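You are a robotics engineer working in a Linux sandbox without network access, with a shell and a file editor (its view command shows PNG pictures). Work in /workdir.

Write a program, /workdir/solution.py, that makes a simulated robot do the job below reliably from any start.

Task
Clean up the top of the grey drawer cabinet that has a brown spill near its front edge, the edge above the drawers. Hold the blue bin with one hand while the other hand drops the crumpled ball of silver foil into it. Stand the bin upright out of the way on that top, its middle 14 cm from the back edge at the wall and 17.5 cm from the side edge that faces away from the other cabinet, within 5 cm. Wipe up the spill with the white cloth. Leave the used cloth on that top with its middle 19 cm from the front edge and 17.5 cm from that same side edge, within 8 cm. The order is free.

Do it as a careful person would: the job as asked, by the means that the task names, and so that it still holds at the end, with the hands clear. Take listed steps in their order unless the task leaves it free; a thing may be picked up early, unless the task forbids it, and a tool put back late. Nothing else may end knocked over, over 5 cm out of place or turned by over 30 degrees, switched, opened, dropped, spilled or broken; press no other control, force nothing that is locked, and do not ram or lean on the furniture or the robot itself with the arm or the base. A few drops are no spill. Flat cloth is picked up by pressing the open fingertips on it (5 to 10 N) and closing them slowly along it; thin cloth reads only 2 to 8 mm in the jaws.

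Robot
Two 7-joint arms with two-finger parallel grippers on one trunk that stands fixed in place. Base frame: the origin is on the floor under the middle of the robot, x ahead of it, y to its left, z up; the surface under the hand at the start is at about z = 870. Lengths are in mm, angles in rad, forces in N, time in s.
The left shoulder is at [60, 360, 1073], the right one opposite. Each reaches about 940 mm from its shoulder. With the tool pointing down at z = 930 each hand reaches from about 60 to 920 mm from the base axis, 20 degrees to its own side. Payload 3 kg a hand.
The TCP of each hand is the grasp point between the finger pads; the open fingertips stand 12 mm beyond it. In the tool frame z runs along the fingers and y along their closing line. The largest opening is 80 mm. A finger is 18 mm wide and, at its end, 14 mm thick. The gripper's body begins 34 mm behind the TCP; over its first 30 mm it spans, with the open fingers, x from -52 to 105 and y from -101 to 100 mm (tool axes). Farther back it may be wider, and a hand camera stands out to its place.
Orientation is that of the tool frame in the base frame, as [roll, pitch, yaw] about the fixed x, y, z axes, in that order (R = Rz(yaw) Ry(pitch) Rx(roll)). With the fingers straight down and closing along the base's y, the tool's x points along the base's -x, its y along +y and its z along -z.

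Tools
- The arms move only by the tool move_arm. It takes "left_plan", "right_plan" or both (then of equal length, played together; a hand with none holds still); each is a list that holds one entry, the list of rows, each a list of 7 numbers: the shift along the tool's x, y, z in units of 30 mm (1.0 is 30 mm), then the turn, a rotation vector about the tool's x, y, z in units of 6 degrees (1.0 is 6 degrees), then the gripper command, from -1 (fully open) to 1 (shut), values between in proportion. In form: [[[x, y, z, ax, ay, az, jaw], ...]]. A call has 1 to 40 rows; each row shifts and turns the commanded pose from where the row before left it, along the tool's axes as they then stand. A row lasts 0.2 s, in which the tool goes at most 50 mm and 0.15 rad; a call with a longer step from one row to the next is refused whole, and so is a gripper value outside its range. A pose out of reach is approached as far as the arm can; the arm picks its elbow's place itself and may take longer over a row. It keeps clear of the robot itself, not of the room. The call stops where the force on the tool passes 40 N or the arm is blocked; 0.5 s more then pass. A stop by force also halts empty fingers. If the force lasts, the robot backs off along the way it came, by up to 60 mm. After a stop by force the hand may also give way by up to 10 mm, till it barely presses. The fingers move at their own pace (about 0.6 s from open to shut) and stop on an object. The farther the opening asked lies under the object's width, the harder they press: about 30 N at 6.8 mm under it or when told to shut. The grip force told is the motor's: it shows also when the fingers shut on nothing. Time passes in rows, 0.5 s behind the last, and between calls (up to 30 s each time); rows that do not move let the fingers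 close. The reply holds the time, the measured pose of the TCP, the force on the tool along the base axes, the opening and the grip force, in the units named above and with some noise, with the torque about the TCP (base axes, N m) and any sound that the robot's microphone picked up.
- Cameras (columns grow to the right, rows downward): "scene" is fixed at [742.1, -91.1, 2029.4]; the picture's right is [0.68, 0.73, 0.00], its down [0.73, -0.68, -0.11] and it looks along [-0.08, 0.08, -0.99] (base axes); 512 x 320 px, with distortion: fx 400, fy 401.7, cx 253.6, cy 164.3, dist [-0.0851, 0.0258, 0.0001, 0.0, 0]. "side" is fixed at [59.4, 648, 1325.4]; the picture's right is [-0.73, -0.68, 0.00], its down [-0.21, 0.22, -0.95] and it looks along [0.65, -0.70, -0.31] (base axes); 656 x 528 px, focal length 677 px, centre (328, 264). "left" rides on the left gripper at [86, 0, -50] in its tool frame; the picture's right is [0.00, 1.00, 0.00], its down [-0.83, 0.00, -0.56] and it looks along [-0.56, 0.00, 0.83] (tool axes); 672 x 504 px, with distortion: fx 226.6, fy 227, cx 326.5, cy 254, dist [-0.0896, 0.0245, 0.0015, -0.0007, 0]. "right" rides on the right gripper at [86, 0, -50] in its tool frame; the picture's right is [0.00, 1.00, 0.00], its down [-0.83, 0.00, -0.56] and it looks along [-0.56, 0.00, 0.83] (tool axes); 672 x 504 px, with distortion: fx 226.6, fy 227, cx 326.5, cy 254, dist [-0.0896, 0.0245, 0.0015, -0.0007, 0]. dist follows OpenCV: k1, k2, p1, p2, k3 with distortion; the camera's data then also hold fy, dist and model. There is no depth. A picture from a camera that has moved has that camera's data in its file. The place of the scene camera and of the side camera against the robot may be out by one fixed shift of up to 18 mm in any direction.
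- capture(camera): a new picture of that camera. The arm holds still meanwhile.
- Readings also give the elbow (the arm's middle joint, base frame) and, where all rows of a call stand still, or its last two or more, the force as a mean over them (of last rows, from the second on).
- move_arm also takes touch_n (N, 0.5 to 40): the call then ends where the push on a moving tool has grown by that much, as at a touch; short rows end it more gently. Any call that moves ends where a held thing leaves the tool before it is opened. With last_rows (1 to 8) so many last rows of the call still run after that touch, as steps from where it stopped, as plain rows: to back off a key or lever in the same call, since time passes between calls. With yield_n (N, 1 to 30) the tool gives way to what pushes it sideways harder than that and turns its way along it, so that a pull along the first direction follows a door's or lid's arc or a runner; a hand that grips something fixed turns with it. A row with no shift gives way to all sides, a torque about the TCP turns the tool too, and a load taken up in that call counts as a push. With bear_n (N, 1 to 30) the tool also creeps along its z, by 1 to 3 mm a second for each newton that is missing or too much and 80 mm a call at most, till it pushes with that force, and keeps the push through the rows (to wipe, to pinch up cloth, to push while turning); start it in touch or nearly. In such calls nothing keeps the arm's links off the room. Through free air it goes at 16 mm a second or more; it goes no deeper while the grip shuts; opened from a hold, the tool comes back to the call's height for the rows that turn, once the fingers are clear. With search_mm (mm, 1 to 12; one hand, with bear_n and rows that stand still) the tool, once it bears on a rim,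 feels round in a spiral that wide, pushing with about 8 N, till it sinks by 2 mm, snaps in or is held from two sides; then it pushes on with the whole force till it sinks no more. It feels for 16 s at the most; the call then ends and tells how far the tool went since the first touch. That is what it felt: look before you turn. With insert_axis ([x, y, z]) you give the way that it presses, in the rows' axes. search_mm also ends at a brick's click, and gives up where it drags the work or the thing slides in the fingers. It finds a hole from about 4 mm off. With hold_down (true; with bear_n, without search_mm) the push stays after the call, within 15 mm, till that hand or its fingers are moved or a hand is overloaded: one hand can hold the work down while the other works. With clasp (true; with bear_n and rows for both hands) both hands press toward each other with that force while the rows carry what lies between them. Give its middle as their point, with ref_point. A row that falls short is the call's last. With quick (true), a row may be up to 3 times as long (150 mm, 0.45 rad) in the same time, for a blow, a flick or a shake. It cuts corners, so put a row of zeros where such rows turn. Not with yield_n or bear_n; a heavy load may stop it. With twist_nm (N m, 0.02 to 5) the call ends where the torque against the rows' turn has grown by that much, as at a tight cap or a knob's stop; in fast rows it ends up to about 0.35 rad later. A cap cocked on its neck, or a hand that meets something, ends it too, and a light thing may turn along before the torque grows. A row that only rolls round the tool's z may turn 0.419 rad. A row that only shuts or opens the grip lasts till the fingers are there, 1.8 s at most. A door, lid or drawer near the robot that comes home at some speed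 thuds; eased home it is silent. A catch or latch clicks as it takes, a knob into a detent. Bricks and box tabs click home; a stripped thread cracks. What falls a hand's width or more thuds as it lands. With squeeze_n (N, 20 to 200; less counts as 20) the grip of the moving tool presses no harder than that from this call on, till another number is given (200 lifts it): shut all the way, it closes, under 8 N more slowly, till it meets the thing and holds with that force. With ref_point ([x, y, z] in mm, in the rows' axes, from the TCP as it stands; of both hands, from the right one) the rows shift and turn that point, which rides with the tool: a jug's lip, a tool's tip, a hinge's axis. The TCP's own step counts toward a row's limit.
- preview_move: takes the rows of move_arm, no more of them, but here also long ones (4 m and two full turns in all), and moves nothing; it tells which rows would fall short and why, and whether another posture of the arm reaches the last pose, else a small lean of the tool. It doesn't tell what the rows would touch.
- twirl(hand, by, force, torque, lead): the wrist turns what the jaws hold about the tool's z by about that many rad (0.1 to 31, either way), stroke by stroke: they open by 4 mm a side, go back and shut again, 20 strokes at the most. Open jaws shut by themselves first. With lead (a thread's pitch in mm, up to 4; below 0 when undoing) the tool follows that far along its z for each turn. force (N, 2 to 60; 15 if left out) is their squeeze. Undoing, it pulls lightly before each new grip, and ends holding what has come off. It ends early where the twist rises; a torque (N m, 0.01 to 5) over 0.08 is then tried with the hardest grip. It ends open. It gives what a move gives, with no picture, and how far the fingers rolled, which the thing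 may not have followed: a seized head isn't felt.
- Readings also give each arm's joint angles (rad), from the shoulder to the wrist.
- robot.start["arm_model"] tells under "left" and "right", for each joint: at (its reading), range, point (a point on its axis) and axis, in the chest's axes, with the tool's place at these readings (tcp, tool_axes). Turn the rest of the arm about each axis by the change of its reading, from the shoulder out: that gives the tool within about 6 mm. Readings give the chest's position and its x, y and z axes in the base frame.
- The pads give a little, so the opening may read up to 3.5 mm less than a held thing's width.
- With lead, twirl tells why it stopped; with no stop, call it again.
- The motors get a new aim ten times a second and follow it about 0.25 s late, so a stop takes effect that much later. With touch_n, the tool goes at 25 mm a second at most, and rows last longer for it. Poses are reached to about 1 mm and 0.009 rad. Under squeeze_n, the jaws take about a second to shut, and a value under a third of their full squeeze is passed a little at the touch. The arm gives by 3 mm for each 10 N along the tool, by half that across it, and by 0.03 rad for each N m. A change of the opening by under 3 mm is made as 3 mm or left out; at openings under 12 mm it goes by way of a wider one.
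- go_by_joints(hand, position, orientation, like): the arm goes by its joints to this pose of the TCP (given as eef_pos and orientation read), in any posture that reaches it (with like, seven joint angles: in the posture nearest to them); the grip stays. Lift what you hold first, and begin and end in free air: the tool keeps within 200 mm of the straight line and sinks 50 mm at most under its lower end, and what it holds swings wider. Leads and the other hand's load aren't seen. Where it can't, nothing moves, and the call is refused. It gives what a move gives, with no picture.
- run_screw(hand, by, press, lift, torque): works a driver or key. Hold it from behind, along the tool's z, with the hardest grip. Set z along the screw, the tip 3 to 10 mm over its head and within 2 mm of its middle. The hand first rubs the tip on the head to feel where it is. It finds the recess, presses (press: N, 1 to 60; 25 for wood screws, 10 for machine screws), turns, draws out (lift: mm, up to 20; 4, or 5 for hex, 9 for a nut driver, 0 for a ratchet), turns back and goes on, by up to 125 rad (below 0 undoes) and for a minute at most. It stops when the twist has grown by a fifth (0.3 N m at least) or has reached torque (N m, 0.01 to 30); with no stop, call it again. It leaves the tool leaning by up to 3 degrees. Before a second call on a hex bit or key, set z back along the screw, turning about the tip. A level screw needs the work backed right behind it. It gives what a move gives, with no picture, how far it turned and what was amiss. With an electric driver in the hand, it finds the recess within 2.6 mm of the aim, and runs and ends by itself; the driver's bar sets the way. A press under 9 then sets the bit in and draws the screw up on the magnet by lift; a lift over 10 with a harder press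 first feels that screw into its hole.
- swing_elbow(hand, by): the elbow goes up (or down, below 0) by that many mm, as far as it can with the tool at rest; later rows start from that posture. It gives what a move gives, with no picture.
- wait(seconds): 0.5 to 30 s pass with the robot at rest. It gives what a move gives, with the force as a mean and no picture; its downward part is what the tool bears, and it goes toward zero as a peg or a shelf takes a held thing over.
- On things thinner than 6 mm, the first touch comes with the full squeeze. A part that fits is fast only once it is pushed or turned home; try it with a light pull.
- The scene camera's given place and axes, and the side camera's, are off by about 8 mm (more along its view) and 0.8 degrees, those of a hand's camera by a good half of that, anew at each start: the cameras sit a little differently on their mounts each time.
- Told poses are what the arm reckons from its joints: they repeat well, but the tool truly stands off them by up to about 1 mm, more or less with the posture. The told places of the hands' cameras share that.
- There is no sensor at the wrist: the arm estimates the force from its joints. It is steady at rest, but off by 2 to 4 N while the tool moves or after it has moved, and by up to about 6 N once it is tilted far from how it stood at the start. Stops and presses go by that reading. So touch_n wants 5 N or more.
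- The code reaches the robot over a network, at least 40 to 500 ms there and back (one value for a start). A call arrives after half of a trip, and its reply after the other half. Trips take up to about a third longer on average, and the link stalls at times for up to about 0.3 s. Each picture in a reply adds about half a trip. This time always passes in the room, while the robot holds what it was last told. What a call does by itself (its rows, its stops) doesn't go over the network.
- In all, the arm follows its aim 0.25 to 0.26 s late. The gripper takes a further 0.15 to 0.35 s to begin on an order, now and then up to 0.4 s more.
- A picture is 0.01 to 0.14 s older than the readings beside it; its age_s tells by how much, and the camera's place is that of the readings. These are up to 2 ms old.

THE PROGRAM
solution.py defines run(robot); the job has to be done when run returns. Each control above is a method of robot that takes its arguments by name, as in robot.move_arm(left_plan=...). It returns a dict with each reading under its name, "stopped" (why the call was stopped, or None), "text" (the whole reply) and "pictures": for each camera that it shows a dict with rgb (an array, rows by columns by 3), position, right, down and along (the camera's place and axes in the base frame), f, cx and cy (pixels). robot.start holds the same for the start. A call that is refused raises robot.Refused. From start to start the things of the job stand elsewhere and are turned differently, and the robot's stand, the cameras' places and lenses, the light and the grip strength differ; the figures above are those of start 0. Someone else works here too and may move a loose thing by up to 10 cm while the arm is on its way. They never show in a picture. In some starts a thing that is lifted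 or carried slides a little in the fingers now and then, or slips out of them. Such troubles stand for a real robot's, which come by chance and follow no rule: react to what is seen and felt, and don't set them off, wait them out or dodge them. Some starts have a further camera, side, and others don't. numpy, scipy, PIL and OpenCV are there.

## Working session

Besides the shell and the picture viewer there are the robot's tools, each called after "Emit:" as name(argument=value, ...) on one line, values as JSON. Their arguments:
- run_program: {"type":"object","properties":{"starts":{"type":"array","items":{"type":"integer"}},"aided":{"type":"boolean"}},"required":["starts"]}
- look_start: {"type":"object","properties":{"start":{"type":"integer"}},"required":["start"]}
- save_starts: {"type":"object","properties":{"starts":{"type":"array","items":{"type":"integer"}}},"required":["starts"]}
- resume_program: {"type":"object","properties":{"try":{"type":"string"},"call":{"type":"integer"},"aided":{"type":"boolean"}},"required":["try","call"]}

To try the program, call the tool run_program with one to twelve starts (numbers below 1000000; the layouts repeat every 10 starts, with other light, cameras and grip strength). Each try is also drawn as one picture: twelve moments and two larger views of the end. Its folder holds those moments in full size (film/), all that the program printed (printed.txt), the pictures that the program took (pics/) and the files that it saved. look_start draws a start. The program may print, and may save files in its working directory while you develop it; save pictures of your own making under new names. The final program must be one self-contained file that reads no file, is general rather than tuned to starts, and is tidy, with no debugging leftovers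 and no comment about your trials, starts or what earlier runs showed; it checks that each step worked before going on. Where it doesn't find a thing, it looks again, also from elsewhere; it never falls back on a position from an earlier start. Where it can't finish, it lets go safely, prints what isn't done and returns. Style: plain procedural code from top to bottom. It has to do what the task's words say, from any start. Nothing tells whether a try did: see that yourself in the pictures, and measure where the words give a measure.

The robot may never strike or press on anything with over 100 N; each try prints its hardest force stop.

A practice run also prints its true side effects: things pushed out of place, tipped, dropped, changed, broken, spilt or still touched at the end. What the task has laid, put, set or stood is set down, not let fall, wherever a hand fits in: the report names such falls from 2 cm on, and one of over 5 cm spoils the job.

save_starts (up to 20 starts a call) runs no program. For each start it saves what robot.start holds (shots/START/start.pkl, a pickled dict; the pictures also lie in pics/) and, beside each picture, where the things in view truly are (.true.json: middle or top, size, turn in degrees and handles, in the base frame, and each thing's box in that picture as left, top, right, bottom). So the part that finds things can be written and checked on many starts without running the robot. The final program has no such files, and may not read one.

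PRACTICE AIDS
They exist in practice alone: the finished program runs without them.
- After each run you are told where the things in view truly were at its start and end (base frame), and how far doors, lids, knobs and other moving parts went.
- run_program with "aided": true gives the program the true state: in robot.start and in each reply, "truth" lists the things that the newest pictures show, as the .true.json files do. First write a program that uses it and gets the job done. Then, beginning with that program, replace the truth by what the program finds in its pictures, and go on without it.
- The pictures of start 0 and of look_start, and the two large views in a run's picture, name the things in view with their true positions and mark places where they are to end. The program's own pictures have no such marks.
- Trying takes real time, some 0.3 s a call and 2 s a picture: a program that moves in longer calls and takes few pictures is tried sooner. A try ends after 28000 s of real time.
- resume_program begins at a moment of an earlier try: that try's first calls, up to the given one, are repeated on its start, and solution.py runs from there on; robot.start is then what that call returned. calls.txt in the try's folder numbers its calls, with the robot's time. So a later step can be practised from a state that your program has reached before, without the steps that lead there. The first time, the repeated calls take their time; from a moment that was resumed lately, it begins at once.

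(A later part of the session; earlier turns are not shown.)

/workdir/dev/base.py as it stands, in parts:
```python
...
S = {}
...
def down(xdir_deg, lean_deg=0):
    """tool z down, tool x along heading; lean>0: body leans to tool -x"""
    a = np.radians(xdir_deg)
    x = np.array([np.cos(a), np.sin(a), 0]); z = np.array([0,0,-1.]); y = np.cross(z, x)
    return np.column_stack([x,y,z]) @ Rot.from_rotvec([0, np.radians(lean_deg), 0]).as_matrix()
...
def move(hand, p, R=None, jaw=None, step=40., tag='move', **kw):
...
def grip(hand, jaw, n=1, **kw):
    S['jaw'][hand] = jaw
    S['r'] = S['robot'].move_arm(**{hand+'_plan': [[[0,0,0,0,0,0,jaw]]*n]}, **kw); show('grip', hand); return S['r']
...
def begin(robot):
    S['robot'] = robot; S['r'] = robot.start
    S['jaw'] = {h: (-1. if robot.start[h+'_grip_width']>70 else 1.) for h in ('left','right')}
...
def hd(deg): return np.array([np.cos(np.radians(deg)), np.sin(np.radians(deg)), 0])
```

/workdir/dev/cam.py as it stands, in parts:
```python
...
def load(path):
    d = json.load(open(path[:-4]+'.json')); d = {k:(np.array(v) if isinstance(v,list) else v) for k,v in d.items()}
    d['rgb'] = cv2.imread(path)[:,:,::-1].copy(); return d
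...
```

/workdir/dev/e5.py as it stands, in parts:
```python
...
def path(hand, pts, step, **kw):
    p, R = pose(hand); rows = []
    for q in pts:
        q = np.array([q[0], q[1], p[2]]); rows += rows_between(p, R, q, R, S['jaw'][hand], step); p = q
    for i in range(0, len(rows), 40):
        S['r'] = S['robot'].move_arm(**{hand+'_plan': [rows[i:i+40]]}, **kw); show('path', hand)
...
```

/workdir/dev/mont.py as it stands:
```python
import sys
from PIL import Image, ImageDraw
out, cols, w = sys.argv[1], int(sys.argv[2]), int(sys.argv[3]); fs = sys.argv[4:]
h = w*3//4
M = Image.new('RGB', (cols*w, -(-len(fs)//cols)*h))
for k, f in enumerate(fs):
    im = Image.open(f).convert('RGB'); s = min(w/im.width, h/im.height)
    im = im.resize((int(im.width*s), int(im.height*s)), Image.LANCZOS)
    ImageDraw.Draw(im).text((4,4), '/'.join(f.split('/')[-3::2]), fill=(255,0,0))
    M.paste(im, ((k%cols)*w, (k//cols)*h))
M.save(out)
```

Emit:
resume_program(try="runs/005_start16", call=54, aided=true)

```text
start 16: the program ran to its end; ended at 131 s after 18 calls; force stops 0; side effects: wipe cloth is still touched; picture: runs/006_start16/film.png
truly, at the start (base frame, mm): parts bin middle [632.0, -48.0, 932.0], turned -27.0 degrees; foil wad middle [475.0, 131.0, 883.0], turned 59.0 degrees; tool cabinet worktop top [783.0, 80.0, 870.0], turned -135.0 degrees; white lint-free cloth middle [858.0, 192.0, 871.0], its own corners [[683.0, 181.0, 873.0], [860.0, 21.0, 871.0], [1024.0, 199.0, 871.0], [847.0, 359.0, 871.0]], 100% lying open
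truly, at the end (base frame, mm): parts bin middle [797.0, -117.0, 933.0], turned -45.0 degrees; foil wad middle [739.0, -170.0, 887.0], turned -147.0 degrees; tool cabinet worktop top [783.0, 80.0, 870.0], turned -135.0 degrees; white lint-free cloth middle [799.0, 218.0, 910.0], its own corners [[760.0, 267.0, 870.0], [760.0, 227.0, 871.0], [798.0, 102.0, 882.0], [811.0, 279.0, 871.0]], 23% lying open; top tool cabinet drawer middle [737.0, 126.0, 744.0], slid to 0.0 (shut 0.0, open 445.0); ball driver middle [997.0, 507.0, 881.0], turned 35.0 degrees; second tool cabinet drawer middle [737.0, 126.0, 609.0], slid to 0.0 (shut 0.0, open 445.0); cap middle [1216.0, 269.0, 999.0], turned -45.0 degrees; lab bottle middle [1216.0, 269.0, 938.0], turned -45.0 degrees
truly, parts that move: top tool cabinet drawer slides from 0 (shut) to 445 (open) mm: 0 at the start, 0 to 0 on the way, 0 at the end; second tool cabinet drawer slides from 0 (shut) to 445 (open) mm: 0 at the start, 0 to 0 on the way, 0 at the end; third tool cabinet drawer slides from 0 (shut) to 445 (open) mm: 0 at the start, 0 to 0 on the way, 0 at the end
ight p=[491.7   5.3 999.9] o=[-179.8   39.9 -159.6] F=[ 0.1 -0.2  1.5] T=[-0.19, -0.06, -0.02] w=80.2 g=0.2 q=[0.449, 0.026, 0.168, 2.388, -1.3, 0.18, 1.494] stop=None
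move: t=103.1 right p=[ 449.6 -200.4 1248.9] o=[ 179.6   -0.2 -160. ] F=[-0.4  0.8  0.3] T=[-0.25, -0.03, -0.15] w=80.2 g=0.1 q=[0.635, -0.433, -0.195, 2.047, -0.073, 1.522, 0.113] stop=None
move: t=105.9 left p=[597.1 236.7 910.9] o=[180.    0.2 135.1] F=[1.6 0.6 0.8] T=[0.03, 0.11, -0.1] w=2.7 g=3.6 q=[0.089, 0.239, 0.136, 2.213, -0.047, 0.689, -0.525] stop=None
move: t=108.3 left p=[598.4 236.5 885.6] o=[-179.9    0.   135. ] F=[1.4 0.  2.2] T=[-0.01, 0.15, -0.1] w=2.7 g=4.1 q=[0.093, 0.295, 0.131, 2.211, -0.063, 0.641, -0.517] stop=stopped in row 8 (left hand): the force on the tool changed by as much as was asked; the commanded pose now lies on the row's line, as far along as the tool got
path: t=117.1 left p=[617.3 171.5 884.6] o=[-179.9    0.2  135. ] F=[-2.3 -2.8  6.5] T=[0.16, -0.07, -0.13] w=2.7 g=3.1 q=[0.162, 0.384, 0.166, 2.077, -0.093, 0.686, -0.398] stop=None
path: t=118.2 left p=[639.5 193.6 884.4] o=[-179.9    0.2  134.9] F=[-0.5 -1.5  7.7] T=[-0.16, 0.06, -0.09] w=2.7 g=3.3 q=[0.129, 0.417, 0.154, 2.021, -0.091, 0.707, -0.449] stop=None
move: t=120.0 left p=[639.3 195.1 940.3] o=[-179.9    0.   135.1] F=[-0.1 -0.9 -0.1] T=[0.13, -0.04, -0.19] w=2.7 g=3.2 q=[0.12, 0.319, 0.166, 2.0, -0.068, 0.827, -0.463] stop=None
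move: t=122.2 left p=[804.9 242.1 970.8] o=[-179.8    0.   135. ] F=[ 0.7  0.2 -0.7] T=[-0.07, 0.11, -0.09] w=2.7 g=3.0 q=[0.079, 0.775, 0.12, 1.176, -0.087, 1.199, -0.588] stop=None
{'name': 'white lint-free cloth', 'centre': [799.0, 218.0, 910.0], 'corners': [[842.0, 244.0, 871.0], [749.0, 258.0, 929.0], [748.0, 135.0, 877.0], [798.0, 102.0, 882.0]], 'top_z': 982.0, 'own_corners': [[760.0, 267.0, 870.0], [760.0, 227.0, 871.0], [798.0, 102.0, 882.0], [811.0, 279.0, 871.0]], 'lies_open': 0.23} 170.39295172691345
move: t=125.3 right p=[ 541.3  109.6 1020.9] o=[-180.     0.  -145.2] F=[-0.2 -0.7  0.7] T=[-0.02, -0.14, -0.13] w=80.2 g=0.0 q=[0.773, 0.422, -0.002, 1.616, 0.0, 1.103, 0.166] stop=None
move: t=127.8 right p=[492.1   3.4 999.4] o=[ 179.6   40.1 -160.2] F=[-0.9  1.   1.9] T=[-0.17, 0.17, -0.08] w=80.2 g=0.0 q=[0.88, 0.028, -0.271, 2.391, -1.307, 0.161, 1.511] stop=None
move: t=130.8 right p=[ 449.1 -198.  1251.1] o=[-179.9   -0.2 -159.8] F=[-1.3  0.6  0.7] T=[-0.19, -0.08, -0.16] w=80.2 g=0.2 q=[1.07, -0.499, -0.508, 2.033, -0.236, 1.557, 0.267] stop=None
```

```bash
cd /workdir; python3 dev/mont.py view/m.png 3 640 $(ls runs/006_start16/pics/*.png | tail -6)
```

```text
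(no output)
```

View /workdir/view/m.png

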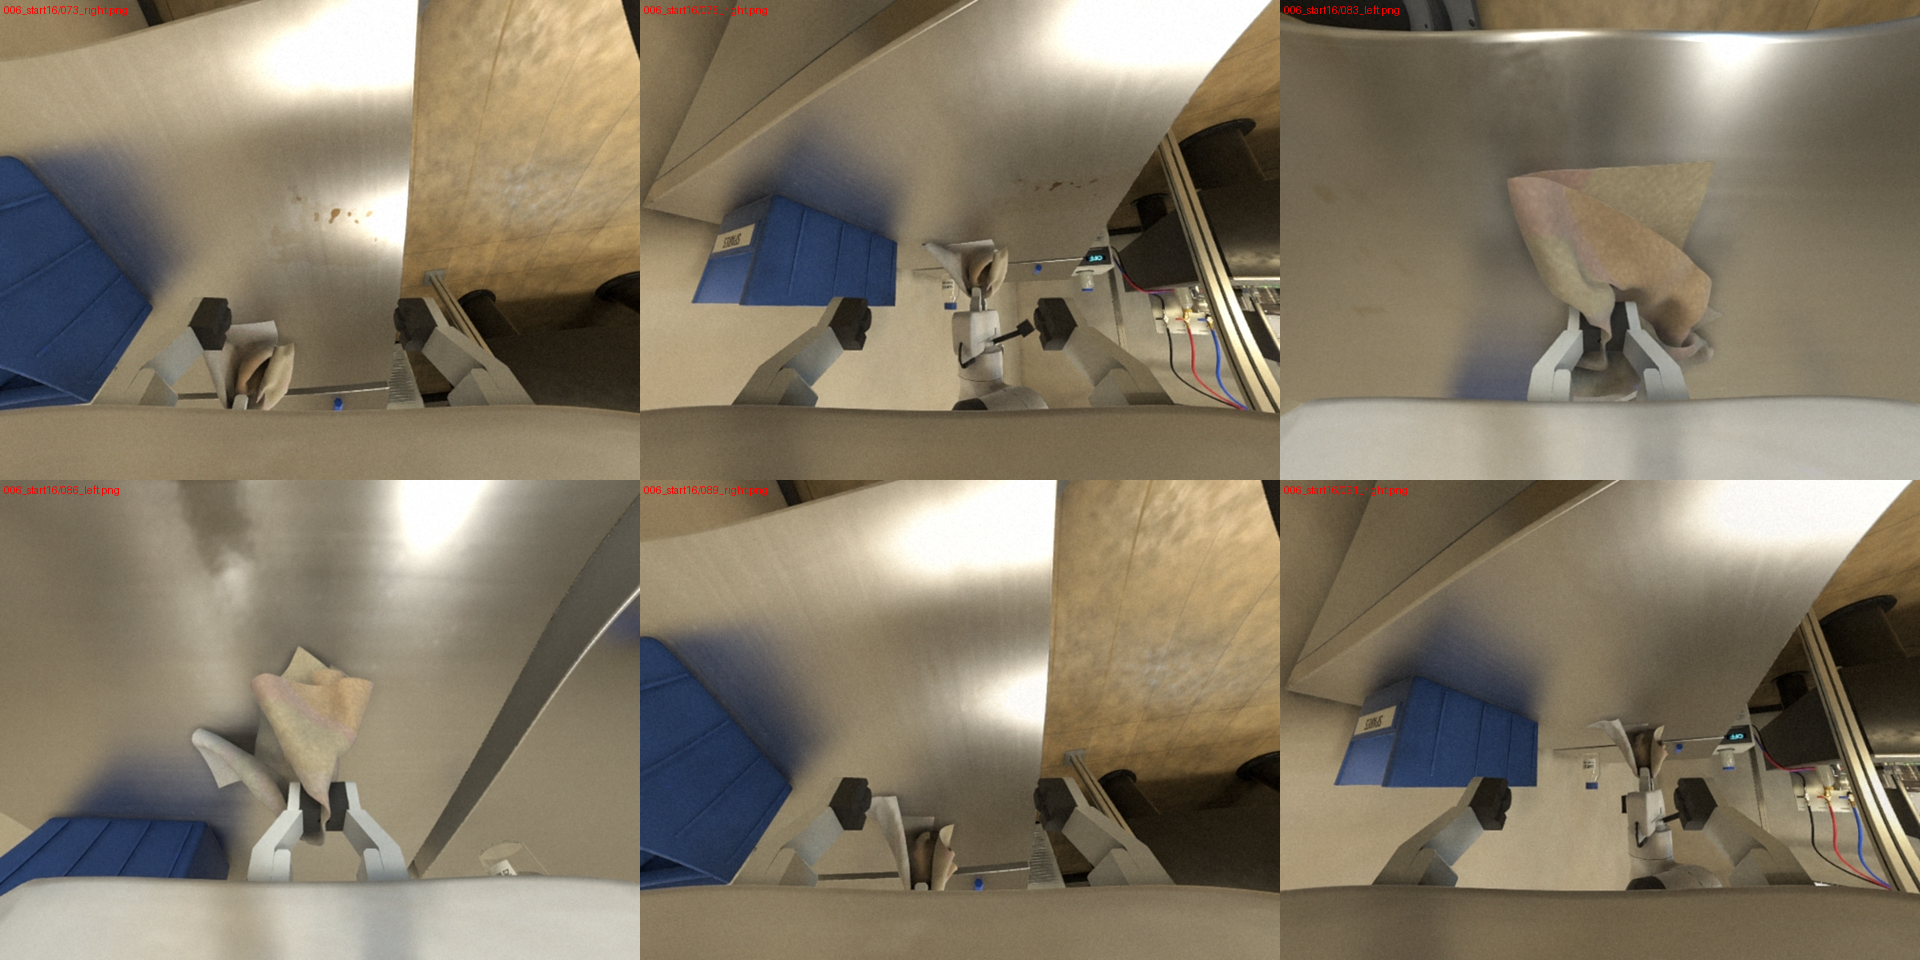

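Emit:
save_starts(starts=[20,21,22,23,24,25,26,27,28,29,30,31,32,33,34,35,36,37,38,39])

```text
shots/20: start.pkl, pics/000_scene.true.json, pics/000_right.true.json, pics/000_left.true.json, pics/000_side.true.json
shots/21: start.pkl, pics/000_scene.true.json, pics/000_right.true.json, pics/000_left.true.json, pics/000_side.true.json
shots/22: start.pkl, pics/000_scene.true.json, pics/000_right.true.json, pics/000_left.true.json, pics/000_side.true.json
shots/23: start.pkl, pics/000_scene.true.json, pics/000_right.true.json, pics/000_left.true.json, pics/000_side.true.json
shots/24: start.pkl, pics/000_scene.true.json, pics/000_right.true.json, pics/000_left.true.json, pics/000_side.true.json
shots/25: start.pkl, pics/000_scene.true.json, pics/000_right.true.json, pics/000_left.true.json, pics/000_side.true.json
shots/26: start.pkl, pics/000_scene.true.json, pics/000_right.true.json, pics/000_left.true.json, pics/000_side.true.json
shots/27: start.pkl, pics/000_scene.true.json, pics/000_right.true.json, pics/000_left.true.json, pics/000_side.true.json
shots/28: start.pkl, pics/000_scene.true.json, pics/000_right.true.json, pics/000_left.true.json, pics/000_side.true.json
shots/29: start.pkl, pics/000_scene.true.json, pics/000_right.true.json, pics/000_left.true.json, pics/000_side.true.json
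shots/30: start.pkl, pics/000_scene.true.json, pics/000_right.true.json, pics/000_left.true.json, pics/000_side.true.json
shots/31: start.pkl, pics/000_scene.true.json, pics/000_right.true.json, pics/000_left.true.json, pics/000_side.true.json
shots/32: start.pkl, pics/000_scene.true.json, pics/000_right.true.json, pics/000_left.true.json, pics/000_side.true.json
shots/33: start.pkl, pics/000_scene.true.json, pics/000_right.true.json, pics/000_left.true.json, pics/000_side.true.json
shots/34: start.pkl, pics/000_scene.true.json, pics/000_right.true.json, pics/000_left.true.json, pics/000_side.true.json
shots/35: start.pkl, pics/000_scene.true.json, pics/000_right.true.json, pics/000_left.true.json, pics/000_side.true.json
shots/36: start.pkl, pics/000_scene.true.json, pics/000_right.true.json, pics/000_left.true.json, pics/000_side.true.json
shots/37: start.pkl, pics/000_scene.true.json, pics/000_right.true.json, pics/000_left.true.json, pics/000_side.true.json
shots/38: start.pkl, pics/000_scene.true.json, pics/000_right.true.json, pics/000_left.true.json, pics/000_side.true.json
shots/39: start.pkl, pics/000_scene.true.json, pics/000_right.true.json, pics/000_left.true.json, pics/000_side.true.json
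```

```bash
cd /workdir; cat > dev/r2.py <<'EOF'
import sys; sys.path.insert(0,'dev')
from cam import *
mn=None; E=0
for i in range(40):
    st=pickle.load(open(f'shots/{i}/start.pkl','rb'))
    for c in ('left','right'):
        g=cv2.cvtColor(st['pictures'][c]['rgb'],cv2.COLOR_RGB2GRAY)
        if c=='right': E=E+(cv2.Canny(cv2.GaussianBlur(g,(0,0),1),15,40)>0)
    print(i,list(st['pictures']),end='; ') if len(st['pictures'])<4 else None
a=cv2.cvtColor(np.clip(E*60,0,255).astype(np.uint8),cv2.COLOR_GRAY2BGR)
for x in range(0,672,50): cv2.line(a,(x,0),(x,503),(0,120,0),1)
for y in range(0,504,50): cv2.line(a,(0,y),(671,y),(0,120,0),1)
ims=[]
for i in (19,3,15,27,33):
    st=pickle.load(open(f'shots/{i}/start.pkl','rb'))
    im=cv2.GaussianBlur(st['pictures']['left']['rgb'].astype(np.float32),(0,0),.8)+4
    br=np.log(im[...,2]/im[...,0])
    ims.append(cv2.applyColorMap(np.clip((br+1)/2.2*255,0,255).astype(np.uint8),cv2.COLORMAP_JET))
cv2.imwrite('view/m.png',np.vstack([np.hstack([a]+ims[:2]),np.hstack(ims[2:])]))
EOF
python3 dev/r2.py
```

```text
(no output)
```

View /workdir/view/m.png

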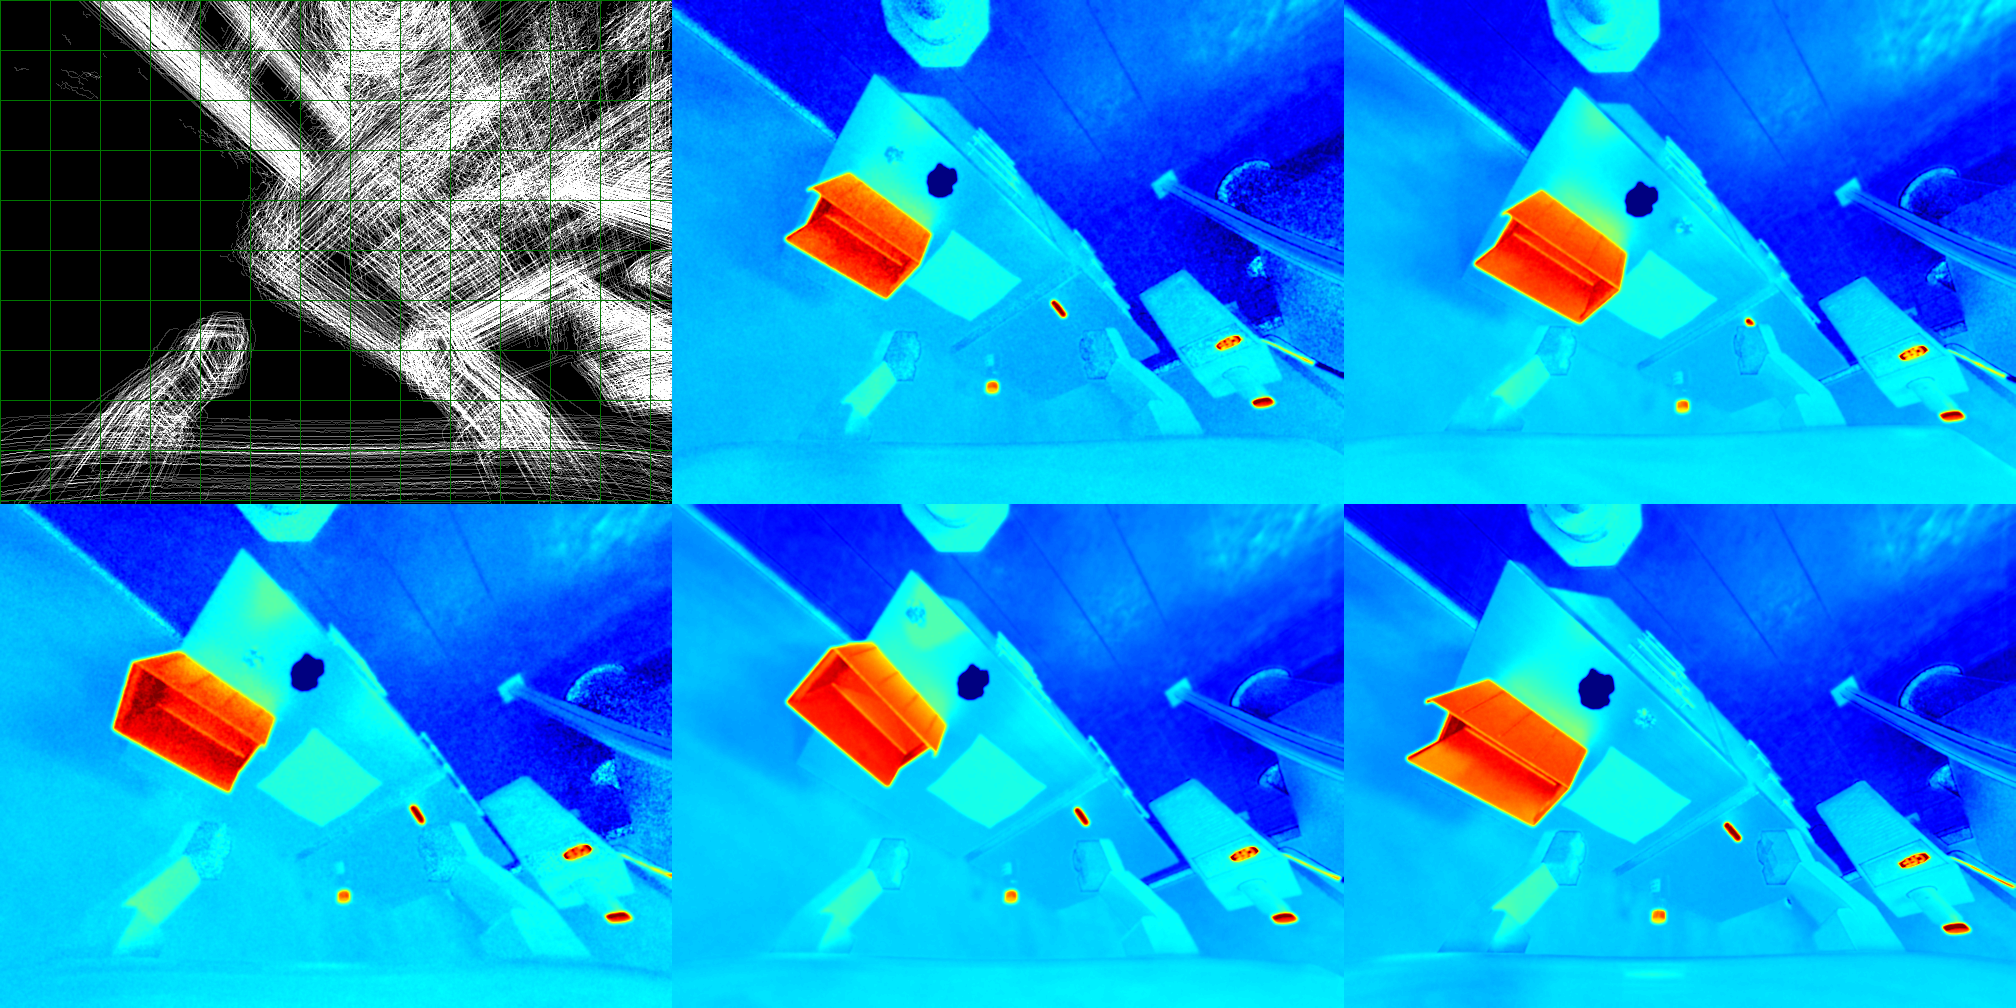

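```bash
cd /workdir; cat > dev/e6.py <<'EOF'
LOG = []
def cap(cam, tag):
    r = S['robot'].capture(camera=cam)
    LOG.append(dict(tag=tag, pic=r['pictures'][cam], truth=r['truth'], r={k:v for k,v in r.items() if k not in ('pictures','truth')}))
    pickle.dump(LOG, open('log.pkl','wb'))
    for t in r['truth']:
        n = t['name'].split()[-1]
        if n in ('bin','wad','cloth'):
            if n in K and np.linalg.norm(np.array(K[n]['centre'])-t['centre'])>6: print('CHANGED', tag, n, K[n]['centre'], K[n].get('yaw'), '->', t['centre'], t.get('yaw'), t.get('tilt'))
            K[n] = t
    return r
K = {}
def run(robot):
    begin(robot)
    st = robot.start
    for t in st['truth']: K[t['name'].split()[-1]] = t
    T = np.array(K['worktop']['top'])
    U, V, Z = hd(45), hd(-45), np.array([0,0,1.])
    move('right', T-U*215+V*10+Z*380, down(225))
    move('left', T+U*60-V*180+Z*380, down(135))
    cap('left','survey'); cap('right','survey'); cap('scene','survey')
    move('right', T-U*400+V*30+Z*380, down(225))
    c = np.array(K['bin']['centre']); fp = np.array(K['wad']['centre'])
    across = hd(K['bin']['yaw']); along = hd(K['bin']['yaw']+90)
    d = fp-c
    away = across*np.sign(d@across) if abs(d@across)-75 > abs(d@along)-117 else along*np.sign(d@along)
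    hh = np.degrees(np.arctan2(away[1], away[0]))%360
    move('left', fp+Z*160, down(hh)); cap('left','foil160')
    fp = np.array(K['wad']['centre'])
    move('left', fp+Z*60, step=25); cap('left','foil60')
    fp = np.array(K['wad']['centre'])
    move('left', fp+Z*25, step=25); cap('left','foil25')
    move('left', fp+Z*4, step=8, touch_n=8)
    grip('left', 1., 1, squeeze_n=20)
    move('left', fp+Z*120, step=20); cap('left','foilheld')
    move('left', T+U*160-V*150+Z*130, down(95), step=25)
    def wall():
        c = np.array(K['bin']['centre']); across = hd(K['bin']['yaw'])
        if across @ hd(165) < 0: across = -across
        g = c + across*74; g[2] = 995-18
        return g, np.degrees(np.arctan2(across[1], across[0]))+90
    g, xd = wall()
    move('right', g+Z*220+hd(xd+90)*74, down(xd)); cap('right','bin200')
    g, xd = wall()
    move('right', g+Z*70, down(xd)); cap('right','bin70')
    g, xd = wall()
    move('right', g+Z*40, down(xd))
    move('right', g, step=20, touch_n=8)
    grip('right', 1., 1)
    move('right', g+[0,0,30], step=8)
    h=275
    m = T - U*150 - V*30; m[2] = 1007
    al = hd(h+180); far = hd(h+90)
    move('right', m - far*74, down(h), step=15); cap('right','held')
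    p = m + al*72 + far*5; p[2] = 1025+20
    if S['r']['left_grip_width']>15 and S['r']['right_grip_width']>1.5:
        move('left', p+al*110+Z*40, down(h+180,-25), step=25)
        move('left', p, step=15)
        grip('left', -0.7, 1)
        cap('right','dropped')
        move('left', p+al*110+Z*40)
    move('left', T+U*60-V*220+Z*380, down(135), jaw=-1)
    goal = T - U*127 + V*153; goal[2] = 1007
    move('right', goal-V*74, down(225), step=15)
    r = move('right', goal-V*74-Z*40, step=4, touch_n=6)
    grip('right', -1., 1)
    move('right', goal-V*74+Z*60, step=20)
    move('right', goal-V*30-U*10+Z*200, step=30); cap('right','stood')
    move('right', T-U*215+V*10+Z*380, down(225))
    move('left', T+U*60-V*180+Z*380, down(135))
    cap('left','survey2'); cap('right','survey2')
    move('left', T+U*110-V*70+Z*180, down(160)); cap('left','cloth')
    grip('left', 1., 1, squeeze_n=200)
EOF
cat dev/base.py dev/e6.py > solution.py
```

```text
(no output)
```

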